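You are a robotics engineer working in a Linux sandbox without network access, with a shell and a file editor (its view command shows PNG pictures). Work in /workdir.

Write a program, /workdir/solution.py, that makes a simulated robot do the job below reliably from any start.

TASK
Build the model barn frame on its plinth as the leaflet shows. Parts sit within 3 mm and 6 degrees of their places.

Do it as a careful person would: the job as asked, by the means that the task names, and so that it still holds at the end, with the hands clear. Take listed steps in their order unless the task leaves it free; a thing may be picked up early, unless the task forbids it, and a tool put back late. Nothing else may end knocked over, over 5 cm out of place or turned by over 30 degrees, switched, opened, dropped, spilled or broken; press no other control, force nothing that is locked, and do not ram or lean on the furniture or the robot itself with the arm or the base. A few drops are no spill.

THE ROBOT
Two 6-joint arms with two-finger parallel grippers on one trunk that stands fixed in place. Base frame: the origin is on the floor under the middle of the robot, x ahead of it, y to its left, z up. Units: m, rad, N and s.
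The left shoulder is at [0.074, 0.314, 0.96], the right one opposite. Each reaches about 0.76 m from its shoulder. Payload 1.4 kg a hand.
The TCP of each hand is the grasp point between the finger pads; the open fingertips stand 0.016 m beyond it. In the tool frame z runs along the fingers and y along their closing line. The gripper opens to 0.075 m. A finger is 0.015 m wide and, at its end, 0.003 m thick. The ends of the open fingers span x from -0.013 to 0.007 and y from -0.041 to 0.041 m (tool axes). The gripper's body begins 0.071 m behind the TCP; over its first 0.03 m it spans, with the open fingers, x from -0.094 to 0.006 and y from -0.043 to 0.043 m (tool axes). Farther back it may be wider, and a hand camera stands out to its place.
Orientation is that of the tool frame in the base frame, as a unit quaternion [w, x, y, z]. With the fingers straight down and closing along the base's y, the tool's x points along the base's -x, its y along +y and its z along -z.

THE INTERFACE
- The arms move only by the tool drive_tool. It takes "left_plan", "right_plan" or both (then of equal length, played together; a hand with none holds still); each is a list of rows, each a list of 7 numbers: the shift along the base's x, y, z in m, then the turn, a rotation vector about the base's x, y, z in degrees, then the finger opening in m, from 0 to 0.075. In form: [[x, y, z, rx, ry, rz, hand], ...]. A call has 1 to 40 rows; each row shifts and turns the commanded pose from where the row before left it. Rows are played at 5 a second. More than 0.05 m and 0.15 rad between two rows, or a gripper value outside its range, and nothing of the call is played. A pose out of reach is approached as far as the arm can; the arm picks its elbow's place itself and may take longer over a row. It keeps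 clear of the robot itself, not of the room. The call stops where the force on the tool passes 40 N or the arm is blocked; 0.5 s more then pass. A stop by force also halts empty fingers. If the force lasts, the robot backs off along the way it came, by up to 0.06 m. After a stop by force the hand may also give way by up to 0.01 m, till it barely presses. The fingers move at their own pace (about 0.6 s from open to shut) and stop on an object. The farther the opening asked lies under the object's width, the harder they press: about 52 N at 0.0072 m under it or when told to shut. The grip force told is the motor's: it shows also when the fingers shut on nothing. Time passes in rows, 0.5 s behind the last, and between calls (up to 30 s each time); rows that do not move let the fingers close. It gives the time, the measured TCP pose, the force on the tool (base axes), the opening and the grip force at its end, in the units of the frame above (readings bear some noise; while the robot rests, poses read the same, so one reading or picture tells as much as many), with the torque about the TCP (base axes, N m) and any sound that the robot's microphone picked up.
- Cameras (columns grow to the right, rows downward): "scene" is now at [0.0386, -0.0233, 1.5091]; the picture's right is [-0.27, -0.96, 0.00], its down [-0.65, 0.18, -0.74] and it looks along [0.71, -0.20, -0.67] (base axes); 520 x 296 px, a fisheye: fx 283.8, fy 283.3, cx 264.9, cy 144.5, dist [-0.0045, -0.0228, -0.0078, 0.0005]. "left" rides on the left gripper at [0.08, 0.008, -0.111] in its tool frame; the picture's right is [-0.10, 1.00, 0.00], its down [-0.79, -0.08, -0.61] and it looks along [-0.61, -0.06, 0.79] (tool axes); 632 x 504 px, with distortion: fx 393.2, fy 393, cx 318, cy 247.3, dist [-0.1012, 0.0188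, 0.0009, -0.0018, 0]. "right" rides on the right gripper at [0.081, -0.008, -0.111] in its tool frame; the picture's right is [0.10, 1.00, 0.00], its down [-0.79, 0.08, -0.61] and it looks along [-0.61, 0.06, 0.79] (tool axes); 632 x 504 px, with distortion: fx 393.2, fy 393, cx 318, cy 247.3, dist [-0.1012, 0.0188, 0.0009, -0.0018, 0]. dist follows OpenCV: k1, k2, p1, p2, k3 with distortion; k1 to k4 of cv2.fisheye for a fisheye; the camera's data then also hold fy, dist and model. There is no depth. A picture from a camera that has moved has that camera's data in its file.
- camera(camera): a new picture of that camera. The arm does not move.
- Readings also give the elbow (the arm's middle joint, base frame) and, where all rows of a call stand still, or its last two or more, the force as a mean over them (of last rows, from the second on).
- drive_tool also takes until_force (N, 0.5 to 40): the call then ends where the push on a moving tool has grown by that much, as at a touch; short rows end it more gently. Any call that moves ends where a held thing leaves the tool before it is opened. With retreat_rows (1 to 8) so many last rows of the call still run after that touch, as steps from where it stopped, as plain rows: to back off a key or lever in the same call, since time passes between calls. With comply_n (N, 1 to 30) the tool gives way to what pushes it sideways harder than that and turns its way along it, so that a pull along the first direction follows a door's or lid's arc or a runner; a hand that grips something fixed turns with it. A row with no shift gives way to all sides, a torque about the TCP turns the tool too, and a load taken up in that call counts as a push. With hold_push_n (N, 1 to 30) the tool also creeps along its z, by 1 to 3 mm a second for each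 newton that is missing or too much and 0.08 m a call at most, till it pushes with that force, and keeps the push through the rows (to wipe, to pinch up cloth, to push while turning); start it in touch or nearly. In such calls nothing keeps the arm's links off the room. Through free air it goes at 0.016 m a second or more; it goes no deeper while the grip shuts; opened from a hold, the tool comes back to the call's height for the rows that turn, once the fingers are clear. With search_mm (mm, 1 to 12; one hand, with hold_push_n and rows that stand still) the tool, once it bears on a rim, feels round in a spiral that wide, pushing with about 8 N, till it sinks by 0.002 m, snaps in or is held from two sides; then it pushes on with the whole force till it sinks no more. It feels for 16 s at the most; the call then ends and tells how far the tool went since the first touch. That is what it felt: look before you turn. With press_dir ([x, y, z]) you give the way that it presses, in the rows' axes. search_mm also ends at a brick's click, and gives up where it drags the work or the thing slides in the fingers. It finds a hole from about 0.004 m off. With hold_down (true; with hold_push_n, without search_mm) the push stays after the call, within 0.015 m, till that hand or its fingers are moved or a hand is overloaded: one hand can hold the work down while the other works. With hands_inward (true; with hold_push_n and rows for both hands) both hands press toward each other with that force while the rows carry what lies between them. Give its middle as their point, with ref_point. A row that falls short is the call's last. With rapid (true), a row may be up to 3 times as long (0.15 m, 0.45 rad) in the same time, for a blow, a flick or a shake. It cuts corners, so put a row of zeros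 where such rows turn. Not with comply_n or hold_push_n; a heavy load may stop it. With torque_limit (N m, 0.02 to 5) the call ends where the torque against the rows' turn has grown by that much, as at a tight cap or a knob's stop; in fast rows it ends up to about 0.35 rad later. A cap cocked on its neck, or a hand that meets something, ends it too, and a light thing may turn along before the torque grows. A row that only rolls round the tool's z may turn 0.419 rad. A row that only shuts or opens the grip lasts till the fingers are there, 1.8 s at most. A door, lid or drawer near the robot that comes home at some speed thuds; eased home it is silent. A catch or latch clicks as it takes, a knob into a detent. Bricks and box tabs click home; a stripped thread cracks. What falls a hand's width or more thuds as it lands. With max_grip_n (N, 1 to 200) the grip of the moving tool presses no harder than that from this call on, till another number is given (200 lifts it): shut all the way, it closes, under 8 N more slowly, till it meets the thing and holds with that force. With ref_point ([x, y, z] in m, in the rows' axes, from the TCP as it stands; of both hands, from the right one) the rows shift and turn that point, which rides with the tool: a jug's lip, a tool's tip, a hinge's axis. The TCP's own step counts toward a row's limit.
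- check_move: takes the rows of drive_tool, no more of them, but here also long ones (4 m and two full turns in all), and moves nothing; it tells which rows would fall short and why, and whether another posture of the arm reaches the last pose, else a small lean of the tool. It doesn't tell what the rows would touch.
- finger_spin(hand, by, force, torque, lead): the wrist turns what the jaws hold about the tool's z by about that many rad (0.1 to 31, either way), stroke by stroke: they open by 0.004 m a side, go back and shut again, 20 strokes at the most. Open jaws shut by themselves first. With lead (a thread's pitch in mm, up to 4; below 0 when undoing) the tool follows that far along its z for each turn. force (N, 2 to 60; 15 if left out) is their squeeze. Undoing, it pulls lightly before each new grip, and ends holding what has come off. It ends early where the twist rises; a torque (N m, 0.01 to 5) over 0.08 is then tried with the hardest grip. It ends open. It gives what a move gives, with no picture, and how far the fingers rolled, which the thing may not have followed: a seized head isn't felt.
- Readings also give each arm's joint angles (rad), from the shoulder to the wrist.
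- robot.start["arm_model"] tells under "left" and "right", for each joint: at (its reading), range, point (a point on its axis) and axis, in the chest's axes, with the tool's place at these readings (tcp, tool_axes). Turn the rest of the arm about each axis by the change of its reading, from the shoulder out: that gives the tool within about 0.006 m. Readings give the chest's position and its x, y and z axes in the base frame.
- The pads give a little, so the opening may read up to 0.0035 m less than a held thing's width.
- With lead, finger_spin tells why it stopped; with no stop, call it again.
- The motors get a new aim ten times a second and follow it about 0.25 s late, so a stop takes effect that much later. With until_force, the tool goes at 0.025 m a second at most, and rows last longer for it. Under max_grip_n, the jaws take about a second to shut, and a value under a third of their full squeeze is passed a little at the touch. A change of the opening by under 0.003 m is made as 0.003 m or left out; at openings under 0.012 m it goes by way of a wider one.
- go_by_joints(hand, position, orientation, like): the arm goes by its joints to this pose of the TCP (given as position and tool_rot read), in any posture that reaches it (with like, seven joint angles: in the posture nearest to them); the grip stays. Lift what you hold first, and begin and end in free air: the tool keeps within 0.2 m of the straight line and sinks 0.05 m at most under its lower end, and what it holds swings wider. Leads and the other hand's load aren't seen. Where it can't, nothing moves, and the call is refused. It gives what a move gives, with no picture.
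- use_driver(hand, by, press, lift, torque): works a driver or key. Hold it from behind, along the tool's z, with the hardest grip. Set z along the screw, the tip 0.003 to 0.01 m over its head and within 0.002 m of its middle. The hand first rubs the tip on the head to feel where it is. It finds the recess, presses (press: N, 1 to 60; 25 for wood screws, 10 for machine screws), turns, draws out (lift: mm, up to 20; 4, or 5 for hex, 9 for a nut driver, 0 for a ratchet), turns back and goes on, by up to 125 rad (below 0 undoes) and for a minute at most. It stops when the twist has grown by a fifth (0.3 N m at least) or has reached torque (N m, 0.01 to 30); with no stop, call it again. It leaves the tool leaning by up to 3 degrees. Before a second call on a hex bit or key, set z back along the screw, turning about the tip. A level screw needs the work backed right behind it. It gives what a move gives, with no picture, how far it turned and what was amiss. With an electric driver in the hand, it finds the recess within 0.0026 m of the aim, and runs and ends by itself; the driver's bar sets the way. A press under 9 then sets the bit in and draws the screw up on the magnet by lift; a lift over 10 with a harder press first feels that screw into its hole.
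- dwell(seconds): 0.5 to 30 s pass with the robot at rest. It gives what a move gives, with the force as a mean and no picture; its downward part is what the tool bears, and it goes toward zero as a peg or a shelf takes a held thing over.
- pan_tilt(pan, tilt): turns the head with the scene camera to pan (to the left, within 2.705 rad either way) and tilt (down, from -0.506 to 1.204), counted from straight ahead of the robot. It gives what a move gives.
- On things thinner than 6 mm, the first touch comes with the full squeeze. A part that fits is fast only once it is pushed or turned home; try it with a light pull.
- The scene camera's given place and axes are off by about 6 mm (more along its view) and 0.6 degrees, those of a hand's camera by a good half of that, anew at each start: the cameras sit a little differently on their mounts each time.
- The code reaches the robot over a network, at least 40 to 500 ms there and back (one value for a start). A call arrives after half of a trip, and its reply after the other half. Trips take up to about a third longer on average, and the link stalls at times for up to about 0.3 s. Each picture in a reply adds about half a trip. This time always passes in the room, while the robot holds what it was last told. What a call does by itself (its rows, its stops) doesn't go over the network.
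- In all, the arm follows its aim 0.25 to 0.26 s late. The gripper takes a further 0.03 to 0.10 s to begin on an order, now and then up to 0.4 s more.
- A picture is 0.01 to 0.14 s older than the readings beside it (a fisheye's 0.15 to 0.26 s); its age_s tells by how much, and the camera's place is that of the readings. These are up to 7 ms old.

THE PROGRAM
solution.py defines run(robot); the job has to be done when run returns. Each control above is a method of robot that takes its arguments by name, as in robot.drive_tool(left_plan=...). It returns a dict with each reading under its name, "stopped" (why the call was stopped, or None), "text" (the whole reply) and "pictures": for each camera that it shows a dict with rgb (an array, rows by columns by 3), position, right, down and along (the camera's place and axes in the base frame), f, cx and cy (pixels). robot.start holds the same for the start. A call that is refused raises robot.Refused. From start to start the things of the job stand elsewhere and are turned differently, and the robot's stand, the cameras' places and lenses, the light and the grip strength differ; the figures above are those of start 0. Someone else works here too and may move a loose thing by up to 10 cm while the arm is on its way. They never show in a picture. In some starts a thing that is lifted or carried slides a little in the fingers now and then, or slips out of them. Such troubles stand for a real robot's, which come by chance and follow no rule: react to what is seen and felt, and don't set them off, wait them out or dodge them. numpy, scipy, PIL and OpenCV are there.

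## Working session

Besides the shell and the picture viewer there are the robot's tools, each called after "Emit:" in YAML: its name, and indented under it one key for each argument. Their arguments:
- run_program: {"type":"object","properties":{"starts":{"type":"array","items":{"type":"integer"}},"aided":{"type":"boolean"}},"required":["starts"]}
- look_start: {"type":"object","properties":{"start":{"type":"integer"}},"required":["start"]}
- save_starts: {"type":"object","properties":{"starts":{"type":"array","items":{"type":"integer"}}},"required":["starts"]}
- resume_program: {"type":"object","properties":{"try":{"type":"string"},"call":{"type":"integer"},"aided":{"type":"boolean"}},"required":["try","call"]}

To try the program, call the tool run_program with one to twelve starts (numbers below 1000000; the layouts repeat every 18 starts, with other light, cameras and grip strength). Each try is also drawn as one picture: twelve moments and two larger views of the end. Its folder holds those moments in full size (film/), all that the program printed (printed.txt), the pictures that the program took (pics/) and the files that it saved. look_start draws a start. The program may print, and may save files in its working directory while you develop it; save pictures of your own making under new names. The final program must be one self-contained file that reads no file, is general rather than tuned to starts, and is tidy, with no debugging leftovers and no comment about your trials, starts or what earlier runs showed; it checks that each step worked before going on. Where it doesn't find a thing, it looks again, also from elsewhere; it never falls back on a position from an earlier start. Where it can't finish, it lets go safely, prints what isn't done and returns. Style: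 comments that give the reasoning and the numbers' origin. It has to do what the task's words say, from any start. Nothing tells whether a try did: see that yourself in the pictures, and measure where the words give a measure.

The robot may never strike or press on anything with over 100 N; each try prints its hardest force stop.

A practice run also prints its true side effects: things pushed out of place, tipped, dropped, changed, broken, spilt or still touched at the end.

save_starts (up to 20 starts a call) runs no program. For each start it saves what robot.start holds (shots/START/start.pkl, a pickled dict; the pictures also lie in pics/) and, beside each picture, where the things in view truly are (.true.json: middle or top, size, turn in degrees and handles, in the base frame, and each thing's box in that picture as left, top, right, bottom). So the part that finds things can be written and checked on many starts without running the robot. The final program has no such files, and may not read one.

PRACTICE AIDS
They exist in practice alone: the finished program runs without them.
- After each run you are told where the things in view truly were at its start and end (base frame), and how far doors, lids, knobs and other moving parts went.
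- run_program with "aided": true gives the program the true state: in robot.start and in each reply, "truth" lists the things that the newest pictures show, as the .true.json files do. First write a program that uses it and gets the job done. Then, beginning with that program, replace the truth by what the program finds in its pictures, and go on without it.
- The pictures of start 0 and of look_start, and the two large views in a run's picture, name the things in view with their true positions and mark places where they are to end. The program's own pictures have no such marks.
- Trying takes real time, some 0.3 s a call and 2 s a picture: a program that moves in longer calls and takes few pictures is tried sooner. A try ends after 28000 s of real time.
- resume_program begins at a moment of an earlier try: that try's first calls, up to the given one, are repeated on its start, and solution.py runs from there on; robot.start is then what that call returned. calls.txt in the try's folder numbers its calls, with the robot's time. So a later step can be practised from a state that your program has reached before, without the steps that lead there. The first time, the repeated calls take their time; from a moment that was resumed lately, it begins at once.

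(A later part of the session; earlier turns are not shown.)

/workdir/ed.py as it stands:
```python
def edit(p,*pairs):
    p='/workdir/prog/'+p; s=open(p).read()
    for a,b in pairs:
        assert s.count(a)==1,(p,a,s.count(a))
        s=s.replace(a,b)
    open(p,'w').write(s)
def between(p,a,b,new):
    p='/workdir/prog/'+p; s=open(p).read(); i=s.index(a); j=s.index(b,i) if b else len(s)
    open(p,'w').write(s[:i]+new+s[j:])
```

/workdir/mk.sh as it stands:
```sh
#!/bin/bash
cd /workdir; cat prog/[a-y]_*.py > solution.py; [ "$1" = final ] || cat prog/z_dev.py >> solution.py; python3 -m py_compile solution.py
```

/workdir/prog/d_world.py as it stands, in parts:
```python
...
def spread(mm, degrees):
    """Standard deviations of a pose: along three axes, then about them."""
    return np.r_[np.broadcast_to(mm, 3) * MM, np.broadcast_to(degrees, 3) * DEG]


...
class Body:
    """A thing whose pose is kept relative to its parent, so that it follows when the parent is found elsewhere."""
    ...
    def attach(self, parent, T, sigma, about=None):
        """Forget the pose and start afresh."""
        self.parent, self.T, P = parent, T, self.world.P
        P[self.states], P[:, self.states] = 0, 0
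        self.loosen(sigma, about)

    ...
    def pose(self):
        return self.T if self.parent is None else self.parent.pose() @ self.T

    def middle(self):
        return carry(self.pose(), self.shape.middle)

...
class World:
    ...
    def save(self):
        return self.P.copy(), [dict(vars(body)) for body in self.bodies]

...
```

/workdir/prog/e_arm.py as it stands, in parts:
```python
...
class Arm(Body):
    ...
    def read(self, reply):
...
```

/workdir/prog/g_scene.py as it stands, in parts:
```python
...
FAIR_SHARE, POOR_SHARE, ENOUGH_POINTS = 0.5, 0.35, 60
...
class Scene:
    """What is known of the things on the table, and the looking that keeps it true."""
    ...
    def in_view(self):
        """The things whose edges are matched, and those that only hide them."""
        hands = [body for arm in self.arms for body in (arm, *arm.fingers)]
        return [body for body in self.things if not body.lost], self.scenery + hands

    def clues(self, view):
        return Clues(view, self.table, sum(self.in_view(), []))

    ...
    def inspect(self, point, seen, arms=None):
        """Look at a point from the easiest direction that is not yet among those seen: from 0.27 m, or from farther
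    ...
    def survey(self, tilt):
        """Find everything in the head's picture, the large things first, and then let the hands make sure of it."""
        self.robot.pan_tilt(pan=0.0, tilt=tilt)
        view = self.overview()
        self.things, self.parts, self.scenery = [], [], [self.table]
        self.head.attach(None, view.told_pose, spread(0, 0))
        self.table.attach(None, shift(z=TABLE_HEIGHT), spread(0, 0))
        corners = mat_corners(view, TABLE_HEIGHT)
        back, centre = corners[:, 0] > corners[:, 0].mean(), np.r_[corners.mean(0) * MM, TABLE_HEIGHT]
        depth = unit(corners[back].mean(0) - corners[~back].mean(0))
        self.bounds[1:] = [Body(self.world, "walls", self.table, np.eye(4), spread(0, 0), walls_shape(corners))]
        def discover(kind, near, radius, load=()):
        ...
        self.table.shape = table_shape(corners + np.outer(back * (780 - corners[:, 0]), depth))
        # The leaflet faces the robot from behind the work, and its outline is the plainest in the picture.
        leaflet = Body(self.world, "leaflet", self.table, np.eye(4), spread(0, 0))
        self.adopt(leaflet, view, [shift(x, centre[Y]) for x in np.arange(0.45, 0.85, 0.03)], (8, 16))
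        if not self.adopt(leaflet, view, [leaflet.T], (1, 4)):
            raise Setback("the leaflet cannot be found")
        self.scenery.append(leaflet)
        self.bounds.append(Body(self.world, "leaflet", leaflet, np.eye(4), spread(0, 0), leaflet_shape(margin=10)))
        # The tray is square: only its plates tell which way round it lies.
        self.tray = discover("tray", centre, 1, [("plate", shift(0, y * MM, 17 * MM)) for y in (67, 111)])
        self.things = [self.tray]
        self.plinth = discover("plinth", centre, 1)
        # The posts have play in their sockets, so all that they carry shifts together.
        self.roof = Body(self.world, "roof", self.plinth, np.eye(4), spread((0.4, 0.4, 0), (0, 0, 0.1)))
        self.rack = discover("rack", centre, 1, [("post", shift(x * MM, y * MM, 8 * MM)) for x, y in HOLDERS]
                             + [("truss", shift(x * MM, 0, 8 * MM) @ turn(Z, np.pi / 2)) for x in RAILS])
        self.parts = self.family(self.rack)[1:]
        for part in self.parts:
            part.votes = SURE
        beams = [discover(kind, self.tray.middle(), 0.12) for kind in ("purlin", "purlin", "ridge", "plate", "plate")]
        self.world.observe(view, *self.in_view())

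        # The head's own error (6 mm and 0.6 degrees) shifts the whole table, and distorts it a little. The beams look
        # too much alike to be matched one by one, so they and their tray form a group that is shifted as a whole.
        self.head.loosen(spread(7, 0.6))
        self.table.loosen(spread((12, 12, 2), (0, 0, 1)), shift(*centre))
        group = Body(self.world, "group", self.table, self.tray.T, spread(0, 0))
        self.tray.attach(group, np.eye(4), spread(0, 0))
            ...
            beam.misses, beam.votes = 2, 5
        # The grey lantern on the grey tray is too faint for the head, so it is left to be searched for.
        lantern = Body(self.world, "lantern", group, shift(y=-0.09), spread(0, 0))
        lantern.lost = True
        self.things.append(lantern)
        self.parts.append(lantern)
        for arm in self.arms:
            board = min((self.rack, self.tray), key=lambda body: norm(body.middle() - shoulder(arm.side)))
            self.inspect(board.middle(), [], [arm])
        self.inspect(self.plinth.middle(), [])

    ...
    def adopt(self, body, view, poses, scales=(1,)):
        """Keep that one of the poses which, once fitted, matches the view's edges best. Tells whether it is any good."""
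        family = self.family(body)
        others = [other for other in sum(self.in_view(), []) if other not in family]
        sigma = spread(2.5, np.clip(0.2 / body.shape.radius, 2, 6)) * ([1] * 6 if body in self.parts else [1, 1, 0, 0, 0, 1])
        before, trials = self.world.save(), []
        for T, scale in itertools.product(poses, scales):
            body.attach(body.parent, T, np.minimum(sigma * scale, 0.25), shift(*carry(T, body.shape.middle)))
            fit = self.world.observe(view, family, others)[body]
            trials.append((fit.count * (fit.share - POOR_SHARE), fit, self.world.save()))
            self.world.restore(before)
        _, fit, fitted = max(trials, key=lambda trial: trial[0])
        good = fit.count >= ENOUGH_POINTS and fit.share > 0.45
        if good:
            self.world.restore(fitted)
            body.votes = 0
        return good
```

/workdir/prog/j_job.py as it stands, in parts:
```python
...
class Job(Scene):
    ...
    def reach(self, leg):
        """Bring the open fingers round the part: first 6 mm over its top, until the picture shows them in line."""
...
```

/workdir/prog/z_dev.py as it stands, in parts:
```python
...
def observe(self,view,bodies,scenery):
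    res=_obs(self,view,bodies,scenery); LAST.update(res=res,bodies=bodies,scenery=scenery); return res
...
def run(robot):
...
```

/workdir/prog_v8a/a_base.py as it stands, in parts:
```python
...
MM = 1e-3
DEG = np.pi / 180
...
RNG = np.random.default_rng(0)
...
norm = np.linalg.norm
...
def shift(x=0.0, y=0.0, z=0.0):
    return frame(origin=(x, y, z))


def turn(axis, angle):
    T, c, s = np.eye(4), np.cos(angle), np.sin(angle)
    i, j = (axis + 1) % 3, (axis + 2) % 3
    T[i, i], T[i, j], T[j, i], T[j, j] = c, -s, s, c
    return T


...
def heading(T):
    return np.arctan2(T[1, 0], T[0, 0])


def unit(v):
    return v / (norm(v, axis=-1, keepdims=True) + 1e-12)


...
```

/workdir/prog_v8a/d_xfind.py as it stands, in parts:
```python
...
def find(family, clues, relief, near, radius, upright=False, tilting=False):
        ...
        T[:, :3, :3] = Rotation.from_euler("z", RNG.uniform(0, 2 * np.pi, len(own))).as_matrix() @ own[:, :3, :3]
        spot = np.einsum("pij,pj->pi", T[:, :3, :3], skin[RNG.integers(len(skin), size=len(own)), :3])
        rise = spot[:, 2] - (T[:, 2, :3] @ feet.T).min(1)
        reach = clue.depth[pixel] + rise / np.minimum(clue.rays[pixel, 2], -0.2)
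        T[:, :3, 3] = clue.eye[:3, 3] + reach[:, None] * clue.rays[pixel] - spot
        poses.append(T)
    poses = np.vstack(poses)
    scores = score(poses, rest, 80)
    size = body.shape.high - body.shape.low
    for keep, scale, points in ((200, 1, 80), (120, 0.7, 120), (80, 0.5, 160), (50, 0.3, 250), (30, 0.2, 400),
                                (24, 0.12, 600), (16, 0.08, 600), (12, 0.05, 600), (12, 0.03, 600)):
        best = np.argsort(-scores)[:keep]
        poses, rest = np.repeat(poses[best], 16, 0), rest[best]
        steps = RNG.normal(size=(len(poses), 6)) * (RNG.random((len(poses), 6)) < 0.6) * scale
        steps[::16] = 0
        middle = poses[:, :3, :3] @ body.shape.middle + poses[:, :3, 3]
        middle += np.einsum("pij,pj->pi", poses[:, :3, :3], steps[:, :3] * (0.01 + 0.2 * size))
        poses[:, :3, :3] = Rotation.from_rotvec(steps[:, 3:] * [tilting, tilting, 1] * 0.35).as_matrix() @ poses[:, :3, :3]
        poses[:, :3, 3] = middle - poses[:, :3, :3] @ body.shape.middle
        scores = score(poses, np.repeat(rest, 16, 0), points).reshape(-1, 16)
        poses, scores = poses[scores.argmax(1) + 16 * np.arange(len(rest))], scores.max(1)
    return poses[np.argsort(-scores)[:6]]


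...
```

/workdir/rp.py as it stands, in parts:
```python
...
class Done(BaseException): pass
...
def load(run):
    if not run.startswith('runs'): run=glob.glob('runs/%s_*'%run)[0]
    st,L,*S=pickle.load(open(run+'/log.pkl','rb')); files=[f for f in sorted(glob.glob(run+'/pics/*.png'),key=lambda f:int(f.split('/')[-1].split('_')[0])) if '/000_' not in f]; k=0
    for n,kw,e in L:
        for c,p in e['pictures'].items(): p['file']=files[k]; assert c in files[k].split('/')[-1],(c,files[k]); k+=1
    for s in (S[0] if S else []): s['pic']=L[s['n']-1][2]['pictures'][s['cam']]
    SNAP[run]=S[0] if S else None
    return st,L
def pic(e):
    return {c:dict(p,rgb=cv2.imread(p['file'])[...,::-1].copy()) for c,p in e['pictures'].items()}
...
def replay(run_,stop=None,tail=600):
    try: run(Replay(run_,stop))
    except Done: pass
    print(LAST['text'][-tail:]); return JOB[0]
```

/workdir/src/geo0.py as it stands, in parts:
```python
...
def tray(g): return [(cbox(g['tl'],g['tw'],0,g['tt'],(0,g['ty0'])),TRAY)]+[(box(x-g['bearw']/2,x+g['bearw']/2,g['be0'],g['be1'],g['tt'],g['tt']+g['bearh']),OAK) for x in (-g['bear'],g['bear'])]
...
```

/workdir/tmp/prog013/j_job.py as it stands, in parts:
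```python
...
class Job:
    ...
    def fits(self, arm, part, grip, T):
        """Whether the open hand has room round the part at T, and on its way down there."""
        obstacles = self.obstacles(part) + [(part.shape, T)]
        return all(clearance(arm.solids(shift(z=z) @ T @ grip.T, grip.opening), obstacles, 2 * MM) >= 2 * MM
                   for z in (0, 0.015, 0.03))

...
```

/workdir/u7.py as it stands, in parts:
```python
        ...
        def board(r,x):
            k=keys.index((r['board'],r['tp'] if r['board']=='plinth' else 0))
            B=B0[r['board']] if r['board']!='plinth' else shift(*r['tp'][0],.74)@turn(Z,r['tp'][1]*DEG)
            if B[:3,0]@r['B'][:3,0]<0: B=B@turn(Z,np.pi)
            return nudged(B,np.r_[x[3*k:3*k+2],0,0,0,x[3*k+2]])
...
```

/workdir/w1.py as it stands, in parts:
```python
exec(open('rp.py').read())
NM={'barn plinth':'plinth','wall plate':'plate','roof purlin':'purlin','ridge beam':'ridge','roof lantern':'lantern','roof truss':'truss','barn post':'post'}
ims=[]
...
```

```bash
cd /workdir; cat > z22.py <<'EOF'
exec(open('rp.py').read())
class Stop(BaseException): pass
LOADS=[[("plate",67),("plate",111)],[("plate",67),("plate",111),("purlin",25),("purlin",-15),("ridge",-56)]]
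def guess(self,body,clues,near,radius,upright=False,_g=Scene.guess):
    out=[]
    for load in LOADS:
        self.things=[body]+[Body(self.world,k,body,shift(0,y*MM,17*MM),spread(0,0)) for k,y in load]
        w=[]
        for s in range(4):
            _g(self,body,clues,near,radius,upright); w.append('%4.0f(%2.0f)'%(heading(body.pose())/DEG-YAW,norm((body.middle()-MID)[:2])*1e3))
        out.append(''.join(w))
    OUT.append(' | '.join(out)); raise Stop()
Scene.guess=guess
for r in sorted(glob.glob(sys.argv[2]))[int(sys.argv[1])::2]:
    st,L=load(r); e=[e for n,_,e in L if n=='camera' and 'scene' in e['pictures']][0]
    pl=sorted([t for t in e['truth'] if t['name']=='wall plate'],key=lambda t:t['centre'][1]); d=np.subtract(pl[1]['centre'],pl[0]['centre']); YAW=np.degrees(np.arctan2(-d[0],d[1])); MID=np.array(pl[0]['centre'])-unit(d)*.067
    rob=types.SimpleNamespace(start=st,pan_tilt=lambda **k:0,camera=lambda **k:dict(pictures=pic(e)))
    job=Job(rob); k=[i for i,l in enumerate(L) if l[0]=='pan_tilt'][0]; OUT=[]
    for a in job.arms: a.read(L[k][2]); a.parked=True
    try:
        with contextlib.redirect_stdout(io.StringIO()): job.survey(1.05)
    except Stop: pass
    print(r[5:9]+r[14:],*OUT,flush=True)
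EOF
(python z22.py 0 'runs/02[1-8]_*' > tmp/o0 &  python z22.py 1 'runs/02[1-8]_*' > tmp/o1; wait); cat tmp/o0 tmp/o1 | sort
```

```text
021_100   -0( 7)   0( 3)  -1( 6)   0( 4) |   -0( 5)   1(11)   1( 7)   3( 6)
021_101    0( 6)   0( 1)   1( 2)  -1( 5) |    1( 1)  -0( 8)  -1( 2)  -0( 2)
021_102    2( 2)  -2( 7)   2( 4)   0( 7) |    1( 6)   2( 7)   0( 7)  -1( 5)
021_103    0(10)   0(15)   2(10)   1( 7) |   -1( 8)  -1(12)  -1(10)   0(11)
021_104   -1(15)  -4(14)  -3(18)  -1(16) |   -2(19)  -0(17)  -1(22)   2(17)
021_105    0(14)   1(13)  -1(12)  -0(13) |    1(12)   1(11)   1(14)  -0(12)
021_106   -1( 5)   2( 8)  -1( 7)  -2( 4) |    0( 2)  -1( 7)  -0( 7)  -1( 1)
021_107    2(14)  -2(10)  -0( 8)  -0(12) |    2(13)  -4(14)  -1(10)  -0( 9)
021_108   -1(11)   0( 6)   1( 9)  -1(14) |    4(17)   2(12)  -1(12)   1( 7)
021_109   -2(16)  -1(12)   2(19)  -1(14) |   -0(11)   1(12)   1(12)  -2(14)
023_104    4( 9)  -3(13)  -0(10) -89(18) |    1(12)   0(17)  -0(20)  -1(19)
023_200   -0( 7)  -1( 6)   1( 4)  -0( 5) |    1( 4)  -2( 7)   0( 5)  -0( 4)
023_202   -0( 6)  -2( 8)  -1( 6)  -0( 7) |   -0( 7)  -2( 6)   0( 7)  -1( 6)
023_208   -0( 6)   0( 6)  -2( 5)  -1( 5) |    1( 7)   1( 4)  -2( 6)  -1( 5)
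023_212   -9(13) -90(21)  -0(13) -92( 5) |    0(11)  -2(13)   0(12) -94(11)
023_215   -1( 1)  -4( 5)   0( 4)  -2( 9) |   -1( 7)  -1( 3)   2( 5)  -0( 3)
023_216   90(22)   0(16)   0(20) -91(16) |    2(14)   2(18)  -2(25) -90(17)
023_218   -2(17)   2(19)   1(19)   1(15) |    0(15)   0(17)   2(19)  -3(15)
024_208   -1(10)  -3( 5)   0( 8)  -2( 4) |   -1( 3)  -0( 8)  -0( 5)   2(10)
024_218    1(15)   2(21)  -0(17)   1(17) |    0(14)   4(21)  -1(15)   1(17)
024_301   -1(14)   2(12)  -1(17)  -1(15) |   -3(12)  -2(13)   0(13)  -2(15)
024_302   -0( 2)   1( 4)  -1( 6)   1( 5) |    0( 6)   2( 4)   1( 4)   0( 2)
025_303  -91(15)   1( 5) -84(11)   1( 0) |    7( 5)  -1( 0) -93(13)   2( 7)
025_304    1(12)  -0(16)  -0(16)   1(13) |   -1(15)   1(15)   1(14)  -1(13)
025_305   -2(18)   2(16)   1(15)  -1(13) |   -0(12)  -1(15)  -0(17)  -0(14)
025_306   -1(13)   0(13)   1(11) 180(11) |   -1(13)  -1(14)   0(12)  -0(13)
025_307   -4(15)  -1( 8)  -2(12)   3(16) |    0(14)   2(15)   1(14)  -0(11)
026_401    1( 3)   2( 9)   0( 5)  -2( 0) |    2( 5)   0( 7)   1( 5)  -1( 4)
026_402   -2( 8)  -2( 9)  -0( 8)   3(11) |   -1(13)   3(10)  -0( 4)   0( 7)
026_403   -0( 8)   0( 9)  -1( 9)   0(15) |   -0(14)  -0(14)  -1(15)  -3( 9)
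026_404   -0(14)   0(16)   1(17)   0(15) |    0(14)  -0(14)   1(18)   1(14)
026_405   -1( 9)   1(15)  -2(17)   2(16) |   -2(14)  -1(11)  -3(15)  -1(12)
026_406  -89(11)   1( 6)  -3(12)   1( 7) |   -1( 4) -94( 7)  -0( 6) -88(12)
027_407    1(13)   3(12)  -0(12)  -6(19) |  -91(18)   0(14)-179(17)  -2(12)
027_408   -0(41)  -1( 6)   1( 5)  -4( 3) |   -0( 2)   2( 6)  -1( 6)  -0( 4)
027_409   -4( 7)  -3( 5)  -1( 9)  -1( 8) |   -1( 9)   1(10)  -0(11)  -0( 9)
027_410    1(23)  -2(11)   1(13)  -1(16) |   -2(12)   1(13)   0( 7)   1(10)
028_411   -5(11)  -1(10)  -2(15)  -0(10) |   -1(10)  -2(15)  -2(11)  -3(10)
028_412   -2( 3)  -1( 6)  -1( 4)  -2( 2) |   -2( 5)  -0( 9)  -0( 4)  -0( 4)
028_413   -2(13)   1( 8)   1( 9)   0( 8) |    1( 7)   1( 8)   1( 8)  -1( 9)
028_414    1(13)  -0(11)   1(12)  -1( 9) |    1(15)   0(15)  -0(14)   6(17)
028_415    2( 8)  -3( 4)  -0( 3)  -5( 6) |    1(10)  -2( 6)  -2( 5)  -1( 4)
028_416   -1( 3)   0( 9)   2( 5)   1( 5) |    0( 7)  -3( 7)   2( 8)  -0( 8)
028_417   -1(15)  -1(14)  -4(36)   0(12) |   -1( 7)  -0( 8)   1(12)   2( 7)
028_418   -1(10)  -0(12)  -3( 8)  -0( 8) |    0(11)  -1(11)  -0( 9)  -2( 9)
028_419   -1( 5)   0( 7)   1( 8)   0( 7) |    1( 2)  -1( 6)  -2( 7)   1( 8)
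028_420   -1( 2)   1( 6)  -1( 2)   1( 7) |    2( 6)   1( 3)   2( 8)  -2( 3)
```

```bash
cd /workdir; cat > /tmp/e.py <<'EOF'
exec(open('ed.py').read())
edit('d_xfind.py',
('''        steps = RNG.normal(size=(len(poses), 6)) * (RNG.random((len(poses), 6)) < 0.6) * scale
        steps[::16] = 0
''','''        steps = RNG.normal(size=(len(poses), 6)) * (RNG.random((len(poses), 6)) < 0.6) * scale * stride
        # Each pose also competes as it is, and turned by quarter turns, which small changes would never reach.
        for k in range(4):
            steps[k::16] = 0, 0, 0, 0, 0, k * np.pi / 2
'''),
("    size = body.shape.high - body.shape.low\n","    stride = np.r_[0.01 + 0.2 * (body.shape.high - body.shape.low), 0.35 * tilting, 0.35 * tilting, 0.35]\n"),
("steps[:, :3] * (0.01 + 0.2 * size))","steps[:, :3])"),
("Rotation.from_rotvec(steps[:, 3:] * [tilting, tilting, 1] * 0.35)","Rotation.from_rotvec(steps[:, 3:])"),
("np.repeat(poses[best], 16, 0)","np.repeat(poses[best], 20, 0)"),("steps[k::16]","steps[k::20]"),
("np.repeat(rest, 16, 0), points).reshape(-1, 16)","np.repeat(rest, 20, 0), points).reshape(-1, 20)"),
("+ 16 * np.arange(len(rest))","+ 20 * np.arange(len(rest))"))
EOF
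python /tmp/e.py; ./mk.sh; (python z22.py 0 'runs/02[1-8]_*' > tmp/o0 &  python z22.py 1 'runs/02[1-8]_*' > tmp/o1; wait); cat tmp/o0 tmp/o1 | sort > tmp/oa; wc -l tmp/oa; grep -E '[0-9]{2}\(|[5-9]\(|\([3-9][0-9]\)' tmp/oa
```

```text
47 tmp/oa
021_101   -0( 6)   1( 6)   1( 2)  89( 4) |    2( 5)  -0( 3)  -1( 5)   2( 3)
021_106   -2( 3)  -4( 3)  -7( 9)   2( 5) |    0( 4)  -6( 7)   1( 5) 180(11)
023_216   91(22)   1(16)  -3(24) -88(15) |   -1(18)  -4(29)  -7(24) -87(13)
024_301   -3(14) -88( 7)  -0(14)  -0( 5) |    0(15)  -2(14)  -2(12)  -1(15)
025_303    1( 4)   1( 5)   0( 4)  -0( 3) |    4( 6) -91( 5)  -2( 3)   2( 7)
026_402    3( 4)  -3( 3)   1( 6)  -2( 9) |   -2(12) -87( 8)   3(13)   2(11)
026_403   -1(14)  -1(13)  -5(13)   0(14) |   -4( 8)  -0(18)   1(16)   1(10)
026_406  -93( 9) 179( 5)   1( 7)  -1(10) |    1( 4)   1( 3)  -4( 8)   3( 7)
027_407    1(12)  -6(17)   7(15)  -1(14) |  -10(13)  86(24)-180(17)   1(12)
027_410   -1( 9)  -1(11)  -6(18)   0( 6) |   -1( 8)  -1(10)  -0(10)  -2( 8)
028_414    0( 9)   5(20)   1(12)   1(10) |   -1(16)  -2(17)  -0(14)   1(13)
028_415   -1( 3)   0( 4)  -1( 4)  -4( 5) |   -2( 5)   0( 5)   0( 8)  -5( 4)
028_416   -0( 3)  -0( 4)  -2( 1)  -7( 9) |    0( 4)   1( 5)   0( 3)  -2(10)
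```

```bash
cd /workdir; cat > /tmp/e.py <<'EOF'
exec(open('ed.py').read())
P=[('''        steps = RNG.normal(size=(len(poses), 6)) * (RNG.random((len(poses), 6)) < 0.6) * scale
        steps[::16] = 0
''','''        steps = RNG.normal(size=(len(poses), 6)) * (RNG.random((len(poses), 6)) < 0.6) * scale * stride
        # Each pose also competes as it is, and turned by quarter turns, which small changes would never reach.
        for k in range(4):
            steps[k::20] = 0, 0, 0, 0, 0, k * np.pi / 2
'''),
("np.repeat(poses[best], 16, 0)","np.repeat(poses[best], 20, 0)"),
("np.repeat(rest, 16, 0), points).reshape(-1, 16)","np.repeat(rest, 20, 0), points).reshape(-1, 20)"),
("+ 16 * np.arange(len(rest))","+ 20 * np.arange(len(rest))")]
edit('d_xfind.py',*[(b,a) for a,b in P])
edit('d_xfind.py',("< 0.6) * scale\n","< 0.6) * scale * stride\n"))
edit('g_scene.py',('''            self.inspect(board.middle(), [], [arm])
''','''            view = self.inspect(board.middle(), [], [arm])
            # Only a close picture shows for sure which way the tray's bearers run.
            if board is self.tray:
                self.adopt(board, view, [board.T @ turn(Z, k * np.pi / 2) for k in range(4)])
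'''),("The tray is square: only its plates tell which way round it lies.","The tray is square: from afar only its plates hint which way round it lies."))
EOF
python /tmp/e.py; ./mk.sh; cat > z23.py <<'EOF'
exec(open('rp.py').read())
def guess(self,body,clues,near,radius,upright=False,_g=Scene.guess):
    r=_g(self,body,clues,near,radius,upright)
    if body.kind=='tray': body.T=body.T@turn(Z,K*np.pi/2)
    return r
Scene.guess=guess
def adopt(self,body,view,poses,scales=(1,),_a=Scene.adopt):
    g=_a(self,body,view,poses,scales)
    if body.kind=='tray':
        f=self.world.observe(view,[body],[b for b in sum(self.in_view(),[]) if b is not body])[body]
        OUT.append('%s %4.0f %.2f'%('ny'[int(g)],heading(body.pose())/DEG,f.share)); raise Done()
    return g
Scene.adopt=adopt
for r in sorted(glob.glob(sys.argv[2]))[int(sys.argv[1])::2]:
    OUT=[]
    for K in (0,1,3):
        with contextlib.redirect_stdout(io.StringIO()): job=replay(r,12,1)
    print(r[5:9]+r[14:],*OUT,sep=' | ',flush=True)
EOF
(timeout 560 python z23.py 0 'runs/02[5-8]_*' > tmp/o0 &  timeout 560 python z23.py 1 'runs/02[5-8]_*' > tmp/o1; wait); cat tmp/o0 tmp/o1 | sort
```

```text
025_303 | y    5 0.77 | y   96 0.57 | y    5 0.74
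025_304 | y   -1 0.75 | y   -1 0.71 | n  -92 0.27
025_305 | y   -6 0.72 | n   84 0.43 | y   -6 0.71
025_306 | y   -4 0.77 | n   86 0.34 | y   -3 0.56
025_307 | y    3 0.58 | y    3 0.62
026_401 | y   -0 0.79 | y   -0 0.76 | y   -0 0.75
026_402 | y    0 0.72
026_403 | y    0 0.80 | y    0 0.76 | y   90 0.53
026_404 | y    3 0.69 | y    4 0.52 | n  -86 0.38
026_405 | y    0 0.67 | n   90 0.32 | y    0 0.67
026_406 | y    0 0.72 | y    0 0.72 | n  -91 0.20
027_407 | y   -0 0.72 | n   89 0.37 | n  -90 0.35
027_408 | y   -3 0.69 | y   -3 0.57 | y   -3 0.66
027_409 | y    0 0.76 | y    0 0.68 | y    0 0.68
027_410 | y   -0 0.79 | y    0 0.63 | n  -90 0.41
028_411 | y    5 0.77 | y    5 0.64 | n  -85 0.40
028_412 | y   -1 0.76 | n   89 0.35 | n  -91 0.33
028_413 | y   -6 0.78 | n   84 0.45 | n  -96 0.41
028_414 | y   -3 0.78 | y   -3 0.78 | y  -94 0.45
028_415 | y    3 0.78 | y    2 0.75 | y   93 0.41
028_416 | y   -4 0.77 | y   -3 0.76 | y   -4 0.73
028_417 | y   -0 0.70 | n   83 0.27 | y   -1 0.51
028_418 | y    5 0.80 | y    5 0.72 | y    5 0.71
028_419 | y   -0 0.78 | y   -1 0.59 | n  -90 0.43
028_420 | y    0 0.79 | n   90 0.40 | y    0 0.74
```

```bash
cd /workdir; cat prog/b_shapes.py | sed -n 1,200p
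```

```text
# ---------------------------------------------------------------------------------------------------- shapes

ANY, MAT, STONE, BOARD, OAK, PINE, RED, BROWN, HOLE, WHITE, SLATE, FINGER, CASING, PAPER = range(14)


class Shape:
    """A union of convex solids, each given as (corner points in mm, material), with points along its edges and a
    skin of points on its faces."""

    def __init__(self, solids, spacing=2 * MM):
        self.planes, self.balls, self.materials, points, tangents, facets = [], [], [], [], [], []
        self.corners = [np.asarray(corners, float) * MM for corners, _ in solids]
        for corners, (_, material) in zip(self.corners, solids):
            hull = ConvexHull(corners)
            faces = hull.equations
            self.planes.append(faces[np.unique(np.round(faces * [1e3, 1e3, 1e3, 1e5]) + 0.0, True, axis=0)[1]])
            middle = (corners.min(0) + corners.max(0)) / 2
            self.balls.append([*middle, norm(corners - middle, axis=1).max()])
            self.materials.append(material)
            facets += [(corners[triangle], face[:3], material) for triangle, face in zip(hull.simplices, faces)]
            for i, neighbours in enumerate(hull.neighbors):
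                for j in neighbours:
                    if j > i and faces[i, :3] @ faces[j, :3] < 0.9999:
                        a, b = corners[np.intersect1d(hull.simplices[i], hull.simplices[j])]
                        count = max(1, round(norm(b - a) / spacing))
                        points.append(a + np.outer((np.arange(count) + 0.5) / count, b - a))
                        tangents.append(np.tile(unit(b - a), (count, 1)))
        self.balls, points, tangents = np.array(self.balls), np.vstack(points), np.vstack(tangents)
        # Where two solids join flush there is no edge: a ring of probes round it lies half or all in one material.
        u = unit(np.cross(tangents, [0.3, 0.5, 0.8]))
        v = np.cross(tangents, u)
        ring = np.stack([self.material_at(points + 0.25 * MM * (np.cos(a) * u + np.sin(a) * v))
                         for a in np.arange(16) * np.pi / 8 + 0.1], 1)
        inside = (ring >= 0).sum(1)
        real = (inside % 8 > 0) | ((inside == 8) & ((ring == ring.max(1)[:, None]).sum(1) < 8))
        self.points, self.tangents = points[real], tangents[real]
        self.low, self.high = points.min(0), points.max(0)
        self.middle = (self.low + self.high) / 2
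        # Only a beam's few cross edges tell where it lies lengthwise.
        length, width, height = self.high - self.low
        self.ends = (np.abs(self.tangents[:, X]) < 0.9) & (length > 8 * max(width, height))
        self.radius = norm(points - self.middle, axis=1).max()
        self.outline = self.points[np.unique(np.round(self.points / (4 * MM)), True, axis=0)[1]]

        triangles, normals, materials = map(np.array, zip(*facets))
        areas = norm(np.cross(*(triangles[:, 1:] - triangles[:, :1]).swapaxes(0, 1)), axis=1) / 2
        k = RNG.choice(len(areas), 3000, p=areas / areas.sum())
        spots = np.einsum("ni,nij->nj", RNG.dirichlet([1, 1, 1], len(k)), triangles[k])
        # Rows of point, normal, material and area.
        self.skin = np.c_[spots, normals[k], materials[k], np.full(len(k), areas.sum() / len(k))]
        self.skin = self.skin[self.material_at(spots + 0.01 * MM * normals[k]) < 0]

    def material_at(self, points):
        found = np.full(len(points), -1)
        for planes, material in zip(self.planes, self.materials):
            found[(points @ planes[:, :3].T + planes[:, 3]).max(1) < 0] = material
        return found

    def distance(self, points, limit):
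        """A lower bound of the distance from the nearest of the points (below 0: inside), capped at limit."""
        points = points[((points > self.low - limit) & (points < self.high + limit)).all(1)]
        if len(points):
            apart = norm(np.clip(self.balls[:, :3], points.min(0), points.max(0)) - self.balls[:, :3], axis=1)
            for k in np.nonzero(apart < self.balls[:, 3] + limit)[0]:
                limit = min(limit, (points @ self.planes[k][:, :3].T + self.planes[k][:, 3]).max(1).min())
        return limit


def box(xs, ys, zs):
    return np.array(list(itertools.product(xs, ys, zs)), float)


def block(length, width, bottom, top, x=0, y=0):
    return box((x - length / 2, x + length / 2), (y - width / 2, y + width / 2), (bottom, top))


def prism(profile, width):
    return np.array([[x, y, z] for x, z in profile for y in (-width / 2, width / 2)], float)


def turned_part(profile, x=0):
    return np.array([[x + r * np.cos(a), r * np.sin(a), z] for r, z in profile for a in np.arange(12) * np.pi / 6])


def quarters(corners, which=range(4)):
    return [carry(turn(Z, k * np.pi / 2), corners) for k in which]


def hole(x, z):
    """A bore is modelled as the dark disc that it shows."""
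    return turned_part([(3.4, z - 1), (3.4, z + 0.05)], x), HOLE


SOCKETS = [(x, y) for y in (-48, 48) for x in (-96, 0, 96)]
HOLDERS = [(x, y) for x in (-112, -64) for y in (-55, 0, 55)]
RAILS = (0, 55, 110)


def plinth_shape():
    wall = [[r, s * r, z] for r, z in ((15, 14), (15, 30), (9.1, 30), (7.3, 26.8), (7.3, 14)) for s in (-1, 1)]
    return Shape([(block(240, 140, 0, 14), STONE)]
                 + [(w + [x, y, 0], STONE) for x, y in SOCKETS for w in quarters(wall)]
                 + [(block(66, 14, 14, 21.7, x, y), STONE) for x in (-48, 48) for y in (-48, 48)])


def rack_shape():
    wall = box((9, 13), (-13, 13), (8, 24))
    return Shape([(block(280, 180, 0, 8), BOARD)]
                 + [(w + [x, y, 0], OAK) for x, y in HOLDERS for w in quarters(wall)]
                 + [(block(4.6, 48, 8, 17, x + s), OAK) for x in RAILS for s in (-10.4, 10.4)])


def tray_shape():
    return Shape([(block(260, 260, 0, 8), BOARD)] + [(box((x - 5, x + 5), (-69, 124), (8, 17)), OAK) for x in (-55, 55)])


def leaflet_shape(margin=0):
    """An A3 sheet that leans back by 30 degrees on its stand."""
    return Shape([(prism([(-margin, 0), (152 - margin, 260), (170, 0)], 425 + 2 * margin), PAPER)], spacing=8 * MM)


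def post_shape():
    return Shape([(np.vstack([block(14, 14, 1.5, 96), block(11, 11, 0, 2)]), OAK),
                  (turned_part([(3, 96), (3, 112.5), (1.1, 115)]), PINE)])


def truss_shape():
    half = ([(0, 60), (12, 60), (31.2, 43.5), (32.7, 39.3), (32.7, 26.5), (0, 54.5)],      # upper rafter
            [(32.7, 34), (32.7, 26.5), (49.6, 12), (68, 12), (48, 29.1), (41.8, 34)],      # lower rafter, purlin seat
            [(43.3, 28), (48, 28), (48, 43), (45, 43), (43.3, 40)],                        # the purlin's stop
            [(6.3, 57), (12, 57), (12, 69), (8, 69), (6.3, 66)])                           # cheek of the ridge slot
    return Shape([(block(136, 14, 0, 12), OAK), (block(10, 14, 12, 56), OAK)]
                 + [(solid, OAK) for profile in half for solid in quarters(prism(profile, 14), (0, 2))])


def beam_solids(width, height, material):
    """A beam 232 mm long with a notch under its middle."""
    beside_notch = prism([(7.5, 4.5), (7.5, 2), (9, 0), (116, 0), (116, 4.5)], width)
    return [(solid, material) for solid in [block(232, width, 4, height)] + quarters(beside_notch, (0, 2))]


def lantern_shape():
    leg = prism([(6.4, 9), (6.4, 2.5), (7.9, 0), (13, 0), (13, 9)], 26)
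    louvres = [s for z in (15.7, 19.7, 23.7, 27.7) for s in quarters(block(26.1, 16, z, z + 1.6), (0, 1))]
    return Shape([(block(26, 26, 9, 33), WHITE), (np.vstack([block(30, 30, 33, 34.6), [0, 0, 49]]), SLATE),
                  (turned_part([(1, 0.5), (2.5, 3), (2.5, 9)]), OAK)]
                 + [(solid, WHITE) for solid in quarters(leg, (1, 3))] + [(solid, HOLE) for solid in louvres])


def finger_shape(sign, with_carriage):
    """The finger on the tool's +y or -y side, shut. Only the FINGER solids are exact enough to match edges."""
    cuts = [box((back, 5.3), (-0.5 + 0.054 * (16.2 - z), outer), (z,))
            for z, back, outer in ((16.2, -4.8, 3), (-10, -30.3, 7.5), (-47, -64.5, 23.1), (-60.5, -94, 25))]
    solids = [(np.vstack(cuts[k:k + 2]), material) for k, material in enumerate((FINGER, FINGER, CASING))]
    if with_carriage:
        solids.append((box((-50, 5), (-34.7, 25), (-75, -62)), CASING))
    return Shape([(corners * [1, sign, 1], material) for corners, material in solids])


def hand_shape():
    """The gripper's rail and body, the wrist motors and the camera's stalk, with a little to spare."""
    return Shape([(box((-75, -12), (-50, 50), (-80, -60)), CASING), (box((-94, 6), (-43, 43), (-105, -71)), CASING),
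                  (box((-80, -8), (-36, 36), (-200, -105)), CASING), (box((-125, -80), (-33, 33), (-200, -135)), CASING),
                  (box((-8, 70), (-14, 14), (-135, -116)), CASING)], spacing=5 * MM)


def forearm_shape():
    """In the elbow's frame. It touches a wall that comes within 45 mm of the joint at its end."""
    ball = 48 * unit(box(*[(-1, 0, 1)] * 3))
    return Shape([(np.vstack([ball, ball + [-60, 0, 245]]), CASING)], spacing=0.02)


def stand_shape():
    """The robot's own stand and shoulders, as large as check_move shows that it shuns them."""
    shoulders = [turned_part([(125, 880), (125, 980), (70, 1050)], 60) + [0, y, 0] for y in (-300, 300)]
    return Shape([(solid, CASING) for solid in [box((-200, 215), (-490, 490), (700, 895)), *shoulders]], spacing=0.03)


SHAPES = {"stand": stand_shape(), "plinth": plinth_shape(), "rack": rack_shape(), "tray": tray_shape(), "leaflet": leaflet_shape(),
          "post": post_shape(), "plate": Shape([(block(224, 14, 0, 10), PINE)] + [hole(x, z) for x in (-96, 0, 96) for z in (10, 0.9)]),
          "truss": truss_shape(), "purlin": Shape(beam_solids(10, 16, RED)),
          "ridge": Shape(beam_solids(12, 22, BROWN) + [hole(0, 22)]), "lantern": lantern_shape(),
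          "hand": hand_shape(), "forearm": forearm_shape(), "camera": Shape([(block(30, 30, -30, 2), CASING)])}
```

```bash
cd /workdir; cat > z22.py <<'EOF'
exec(open('rp.py').read())
class Stop(BaseException): pass
LOADS=[[("plate",67),("plate",111),("purlin",25),("purlin",-15),("ridge",-56)]]
def guess(self,body,clues,near,radius,upright=False,_g=Scene.guess):
    out=[]; view=clues[0].view
    for load in LOADS:
        self.things=[body]+[Body(self.world,k,body,shift(0,y*MM,17*MM),spread(0,0)) for k,y in load]
        w=[]
        for s in range(4):
            _g(self,body,clues,near,radius,upright); T0=body.T; others=[o for o in sum(self.in_view(),[]) if o not in self.things]; R=[]
            for k in range(4):
                best=(-999,)
                for sc in (3,):
                    T=T0@turn(Z,k*np.pi/2); body.attach(body.parent,T,spread((2.5*sc,2.5*sc,0),(0,0,2*sc)),T)
                    f=self.world.observe(view,self.things,others); best=max(best,(sum(v.count*(v.share-.35) for v in f.values()),f[body].share,body.T),key=lambda x:x[0])
                R.append(best)
            R.sort(key=lambda x:-x[0]); body.T=R[0][2]
            w.append('%4.0f(%2.0f)%4.0f/%-4.0f%.2f'%(heading(body.pose())/DEG-YAW,norm((body.middle()-MID)[:2])*1e3,R[0][0],R[1][0],R[0][1]))
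        out.append(''.join(w))
    OUT.append(' | '.join(out)); raise Stop()
Scene.guess=guess
for r in sorted(glob.glob(sys.argv[2]))[int(sys.argv[1])::2]:
    st,L=load(r); e=[e for n,_,e in L if n=='camera' and 'scene' in e['pictures']][0]
    pl=sorted([t for t in e['truth'] if t['name']=='wall plate'],key=lambda t:t['centre'][1]); d=np.subtract(pl[1]['centre'],pl[0]['centre']); YAW=np.degrees(np.arctan2(-d[0],d[1])); MID=np.array(pl[0]['centre'])-unit(d)*.067
    rob=types.SimpleNamespace(start=st,pan_tilt=lambda **k:0,camera=lambda **k:dict(pictures=pic(e)))
    job=Job(rob); k=[i for i,l in enumerate(L) if l[0]=='pan_tilt'][0]; OUT=[]
    for a in job.arms: a.read(L[k][2]); a.parked=True
    try:
        with contextlib.redirect_stdout(io.StringIO()): job.survey(1.05)
    except Stop: pass
    print(r[5:9]+r[14:],*OUT,flush=True)
EOF
(python z22.py 0 'runs/02[1-8]_*' > tmp/o0 &  python z22.py 1 'runs/02[1-8]_*' > tmp/o1; wait); cat tmp/o0 tmp/o1 | sort
```

```text
021_100   -0( 8)  71/5   0.52   0( 8)  68/4   0.51   0( 8)  69/2   0.52   0( 7)  64/5   0.48
021_101    0( 0)  78/-7  0.57   0( 0)  77/-2  0.58   0( 0)  78/-38 0.59   0( 1)  76/-27 0.60
021_102    1( 6) 133/24  0.60   1( 6) 132/28  0.60   1( 6) 131/32  0.60   1( 6) 133/24  0.60
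021_103    1(10) 130/23  0.48   1(10) 139/24  0.48   1(10) 142/18  0.49   1(10) 139/23  0.49
021_104    0(16)  80/4   0.57   0(16)  79/-1  0.55   0(16)  76/-28 0.56   0(16)  78/-22 0.55
021_105    0(13) 150/-15 0.56   0(13) 147/-2  0.56   0(13) 152/-53 0.56   0(13) 155/-57 0.56
021_106   -1( 4)  80/6   0.61  -1( 4)  80/4   0.60  -1( 4)  78/3   0.60  -1( 3)  79/-23 0.60
021_107    0( 9) 105/3   0.56   0( 9) 106/6   0.56   0( 9) 110/7   0.57   0( 9) 108/7   0.56
021_108    1(10) 121/9   0.51   1(10) 120/10  0.51   1(10) 120/8   0.50   1(10) 125/12  0.52
021_109   -0(12) 167/37  0.67  -0(12) 163/40  0.67  -0(12) 169/37  0.67  -0(12) 167/39  0.66
023_104    0(16) 101/18  0.55   0(16)  99/4   0.56   0(16)  98/9   0.57   0(16) 101/15  0.55
023_200    0( 5) 106/-48 0.55   0( 4) 106/-18 0.55   0( 5) 106/-14 0.55   0( 4) 105/-17 0.55
023_202    0( 6) 227/57  0.58   0( 6) 225/46  0.59   0( 6) 225/59  0.59   0( 6) 224/41  0.58
023_208    0( 6) 138/41  0.59  -0( 6) 135/51  0.59  -0( 6) 141/42  0.61   0( 6) 127/36  0.57
023_212    0(13) 116/9   0.65   0(14) 115/6   0.65   0(14) 114/8   0.65   0(14) 109/-21 0.65
023_215   -0( 3)  72/4   0.63  -0( 2)  72/4   0.62  -0( 2)  70/-17 0.62  -0( 2)  70/-13 0.61
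023_216    2(17)  30/-32 0.63   1(18)  27/-21 0.64   1(18)  31/-33 0.66   2(16)  31/-19 0.61
023_218    0(15) 111/-9  0.59   0(16) 109/-2  0.59   0(16) 112/-10 0.59   0(16) 113/-3  0.59
024_208   -0( 6) 133/39  0.61   0( 6) 137/51  0.57   0( 6) 140/39  0.61  -0( 6) 148/44  0.61
024_218    0(15) 105/-12 0.57   0(15) 105/-17 0.57   0(15) 108/-25 0.58   0(16) 109/-41 0.59
024_301   -1(14) 144/10  0.62  -1(14) 145/4   0.63  -1(14) 145/13  0.63  -1(14) 145/19  0.64
024_302    0( 1) 150/40  0.64   0( 1) 155/34  0.65   0( 1) 150/38  0.64   0( 1) 151/37  0.65
025_303    0( 4)  82/-8  0.67   1( 4)  84/-11 0.67   0( 4)  85/6   0.68   0( 4)  83/-14 0.68
025_304    1(14) 155/-56 0.63   1(14) 153/13  0.63   1(14) 152/14  0.63   1(14) 152/-69 0.63
025_305    0(14) 146/23  0.57   0(14) 145/23  0.57   0(14) 139/14  0.57   0(14) 139/22  0.57
025_306   -0(15) 164/27  0.60  -0(15) 162/27  0.60  -0(15) 156/36  0.61  -0(15) 164/38  0.59
025_307    1(14) 160/22  0.63   1(14) 161/22  0.63   1(14) 163/40  0.63   1(14) 160/24  0.63
026_401    1( 4) 212/58  0.59   1( 4) 216/54  0.59   1( 4) 207/69  0.59   1( 4) 208/60  0.59
026_402    1( 5)  67/31  0.58   1( 9) 103/39  0.57   1( 9) 104/31  0.57   1( 9) 105/31  0.56
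026_403   -0(14) 164/34  0.58  -0(14) 165/-40 0.58  -0(14) 169/31  0.58  -0(14) 164/33  0.57
026_404    1(15)  89/8   0.51   1(15)  89/10  0.51   1(15)  88/-1  0.51   1(15)  87/10  0.51
026_405    1(14) 111/22  0.54   1(15) 108/19  0.55   1(15)  97/24  0.55   1(15) 107/16  0.56
026_406    0( 7)  48/7   0.61   0( 7)  54/4   0.62   0( 7)  48/-3  0.62   0( 7)  52/8   0.62
027_407    0(13)  86/43  0.64   0(45)  50/29  0.45   0(13)  89/39  0.65   0(14)  87/42  0.65
027_408    0( 5) 180/56  0.63   0( 5) 184/58  0.64   0( 5) 182/49  0.63   0( 5) 176/50  0.63
027_409    1(11) 139/27  0.61   1(11) 141/33  0.61   1(11) 139/31  0.61   1(11) 141/-4  0.62
027_410    0(10) 131/-36 0.70   0(10) 132/-32 0.70   0(10) 129/37  0.70   0(10) 131/31  0.70
028_411   -1( 9) 117/2   0.64  -1( 9) 118/-22 0.64  -1( 9) 117/-3  0.64  -1( 9) 116/-13 0.65
028_412   -1( 5) 149/14  0.63  -1( 5) 148/17  0.63  -1( 4) 152/17  0.63  -1( 4) 153/9   0.63
028_413    0( 9) 151/28  0.59   0( 9) 150/31  0.58   0( 9) 152/31  0.59   0( 9) 150/32  0.59
028_414    1(12)  70/-10 0.47   1(12)  75/-6  0.47   1(12)  74/-17 0.47   1(13)  75/-9  0.47
028_415   -1( 5) 179/36  0.60  -1( 5) 176/38  0.61  -1( 5) 176/38  0.61  -1( 5) 175/32  0.61
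028_416    0( 6)  85/-33 0.51   0( 6)  89/-4  0.52   0( 6)  85/-6  0.51   0( 6)  91/-5  0.50
028_417    0(10) 135/39  0.50   0(10) 136/35  0.50   0(10) 144/43  0.51   0(10) 145/38  0.51
028_418   -0(10) 208/42  0.60  -0(10) 208/43  0.61  -0(10) 207/47  0.61  -0(10) 207/44  0.61
028_419    0( 7) 219/70  0.54   0( 7) 216/55  0.54   0( 7) 217/63  0.54   0( 7) 218/64  0.54
028_420    0( 3) 147/44  0.54   0( 2) 147/42  0.53   0( 3) 142/48  0.54   0( 3) 145/41  0.54
```

```bash
cd /workdir; cat > /tmp/e.py <<'EOF'
exec(open('ed.py').read())
edit('g_scene.py',('''            view = self.inspect(board.middle(), [], [arm])
            # Only a close picture shows for sure which way the tray's bearers run.
            if board is self.tray:
                self.adopt(board, view, [board.T @ turn(Z, k * np.pi / 2) for k in range(4)])
''','''            self.inspect(board.middle(), [], [arm])
'''),
('''        # The tray is square: from afar only its plates hint which way round it lies.
        self.tray = discover("tray", centre, 1, [("plate", shift(0, y * MM, 17 * MM)) for y in (67, 111)])
''','''        # The tray is square: only the edges of the beams, most of which lie in their rows, tell which way round it is.
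        self.tray = discover("tray", centre, 1, [(kind, shift(0, y * MM, 17 * MM)) for kind, y in ROWS])
        self.adopt(self.tray, view, [self.tray.T @ turn(Z, k * np.pi / 2) for k in range(4)], (3,))
'''),
('''            fit = self.world.observe(view, family, others)[body]
            trials.append((fit.count * (fit.share - POOR_SHARE), fit, self.world.save()))
''','''            fits = self.world.observe(view, family, others)
            trials.append((sum(fit.count * (fit.share - POOR_SHARE) for fit in fits.values()), fits[body], self.world.save()))
'''),
('''for kind in ("purlin", "purlin", "ridge", "plate", "plate")]''','''for kind, _ in ROWS]'''))
edit('b_shapes.py',('RAILS = (0, 55, 110)\n','RAILS = (0, 55, 110)\nROWS = [("purlin", 25), ("purlin", -15), ("ridge", -56), ("plate", 67), ("plate", 111)]\n'))
EOF
python /tmp/e.py; ./mk.sh; grep -n "stride\|steps\[" prog/d_xfind.py
(python w1.py 0 'runs/02[1-8]_*' > tmp/o0 &  python w1.py 1 'runs/02[1-8]_*' > tmp/o1; wait); cat tmp/o0 tmp/o1 | sed 's/.*\] //; s/lant.*//' | sort -k5
```

```text
101:    stride = np.r_[0.01 + 0.2 * (body.shape.high - body.shape.low), 0.35 * tilting, 0.35 * tilting, 0.35]
106:        steps = RNG.normal(size=(len(poses), 6)) * (RNG.random((len(poses), 6)) < 0.6) * scale * stride
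107:        steps[::16] = 0
109:        middle += np.einsum("pij,pj->pi", poses[:, :3, :3], steps[:, :3])
110:        poses[:, :3, :3] = Rotation.from_rotvec(steps[:, 3:]).as_matrix() @ poses[:, :3, :3]
0.7 tray yaw 0 021_start100  plin 7 purl 6 purl 10 ridg 67 plat 7 plat 8 
0.88 tray yaw 0 021_start101  plin 2 purl 1 purl 0 ridg 4 plat 1 plat 2 
0.91 tray yaw -3 021_start102  plin 5 purl 6 purl 3 ridg 4 plat 3 plat 4 
0.82 tray yaw 1 021_start103  plin 8 purl 10 purl 11 ridg 11 plat 9 plat 8 
0.93 tray yaw 0 021_start104  plin 16 purl 28 purl 15 ridg 29 plat 18 plat 14 
0.8 tray yaw 5 021_start105  plin 8 purl 13 purl 11 ridg 13 plat 11 plat 10 
0.85 tray yaw -2 021_start106  plin 5 purl 3 purl 5 ridg 8 plat 22 plat 21 
0.71 tray yaw -6 021_start107  plin 7 purl 10 purl 11 ridg 13 plat 8 plat 9 
0.74 tray yaw -3 021_start108  plin 10 purl 10 purl 10 ridg 7 plat 5 plat 8 
0.63 tray yaw 3 021_start109  plin 11 purl 11 purl 11 ridg 12 plat 13 plat 12 
0.93 tray yaw 0 023_start104  plin 16 purl 27 purl 17 ridg 33 plat 12 plat 36 
0.89 tray yaw -4 023_start200  plin 7 purl 4 purl 5 ridg 0 plat 8 plat 4 
0.95 tray yaw 5 023_start202  plin 5 purl 6 purl 6 ridg 5 plat 6 plat 5 
0.72 tray yaw -0 023_start208  plin 9 purl 6 purl 7 ridg 14 plat 6 plat 14 
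0.82 tray yaw 0 023_start212  plin 8 purl 9 purl 47 ridg 16 plat 59 plat 63 
0.81 tray yaw -7 023_start215  plin 0 purl 1 purl 2 ridg 14 plat 18 plat 21 
0.94 tray yaw -3 023_start216  plin 12 purl 45 purl 17 ridg 21 plat 70 plat 76 
0.75 tray yaw -4 023_start218  plin 17 purl 12 purl 12 ridg 12 plat 15 plat 19 
0.72 tray yaw -0 024_start208  plin 3 purl 8 purl 7 ridg 14 plat 6 plat 17 
0.77 tray yaw -4 024_start218  plin 17 purl 12 purl 12 ridg 12 plat 15 plat 16 
0.84 tray yaw -1 024_start301  plin 13 purl 16 purl 62 ridg 12 plat 13 plat 16 
0.83 tray yaw 0 024_start302  plin 5 purl 0 purl 0 ridg 0 plat 8 plat 20 
0.94 tray yaw 6 025_start303  plin 5 purl 41 purl 10 ridg 22 plat 6 plat 1 
0.8 tray yaw -1 025_start304  plin 12 purl 14 purl 14 ridg 16 plat 13 plat 13 
0.88 tray yaw -6 025_start305  plin 14 purl 13 purl 12 ridg 21 plat 13 plat 14 
0.94 tray yaw -4 025_start306  plin 12 purl 14 purl 14 ridg 15 plat 9 plat 18 
0.6 tray yaw 4 025_start307  plin 12 purl 12 purl 18 ridg 13 plat 7 plat 13 
0.95 tray yaw 1 026_start401  plin 4 purl 5 purl 5 ridg 3 plat 2 plat 3 
0.72 tray yaw 1 026_start402  plin 14 purl 8 purl 42 ridg 25 plat 62 plat 73 
0.92 tray yaw 1 026_start403  plin 15 purl 14 purl 15 ridg 14 plat 12 plat 15 
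0.57 tray yaw 4 026_start404  plin 9 purl 15 purl 16 ridg 17 plat 14 plat 13 
0.75 tray yaw 1 026_start405  plin 13 purl 9 purl 16 ridg 14 plat 12 plat 13 
0.95 tray yaw 0 026_start406  plin 4 purl 5 purl 9 ridg 95 plat 3 plat 44 
0.74 tray yaw 0 027_start407  plin 11 purl 12 purl 16 ridg 14 plat 10 plat 21 
0.68 tray yaw -4 027_start408  plin 6 purl 3 purl 4 ridg 3 plat 3 plat 5 
0.76 tray yaw 1 027_start409  plin 14 purl 15 purl 35 ridg 21 plat 5 plat 14 
0.67 tray yaw 0 027_start410  plin 5 purl 7 purl 10 ridg 8 plat 17 plat 11 
0.93 tray yaw 4 028_start411  plin 7 purl 53 purl 10 ridg 20 plat 11 plat 4 
0.83 tray yaw -2 028_start412  plin 5 purl 5 purl 4 ridg 5 plat 4 plat 5 
0.75 tray yaw -6 028_start413  plin 10 purl 8 purl 8 ridg 18 plat 9 plat 9 
0.72 tray yaw -3 028_start414  plin 9 purl 16 purl 15 ridg 14 plat 10 plat 10 
0.86 tray yaw 3 028_start415  plin 5 purl 9 purl 38 ridg 21 plat 5 plat 2 
0.92 tray yaw -4 028_start416  plin 4 purl 5 purl 6 ridg 5 plat 5 plat 5 
0.7 tray yaw 0 028_start417  plin 8 purl 10 purl 10 ridg 10 plat 13 plat 4 
0.74 tray yaw 5 028_start418  plin 12 purl 9 purl 10 ridg 8 plat 10 plat 11 
0.9 tray yaw 0 028_start419  plin 6 purl 6 purl 7 ridg 7 plat 5 plat 5 
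0.93 tray yaw 0 028_start420  plin 1 purl 1 purl 2 ridg 2 plat 3 plat 9 
```

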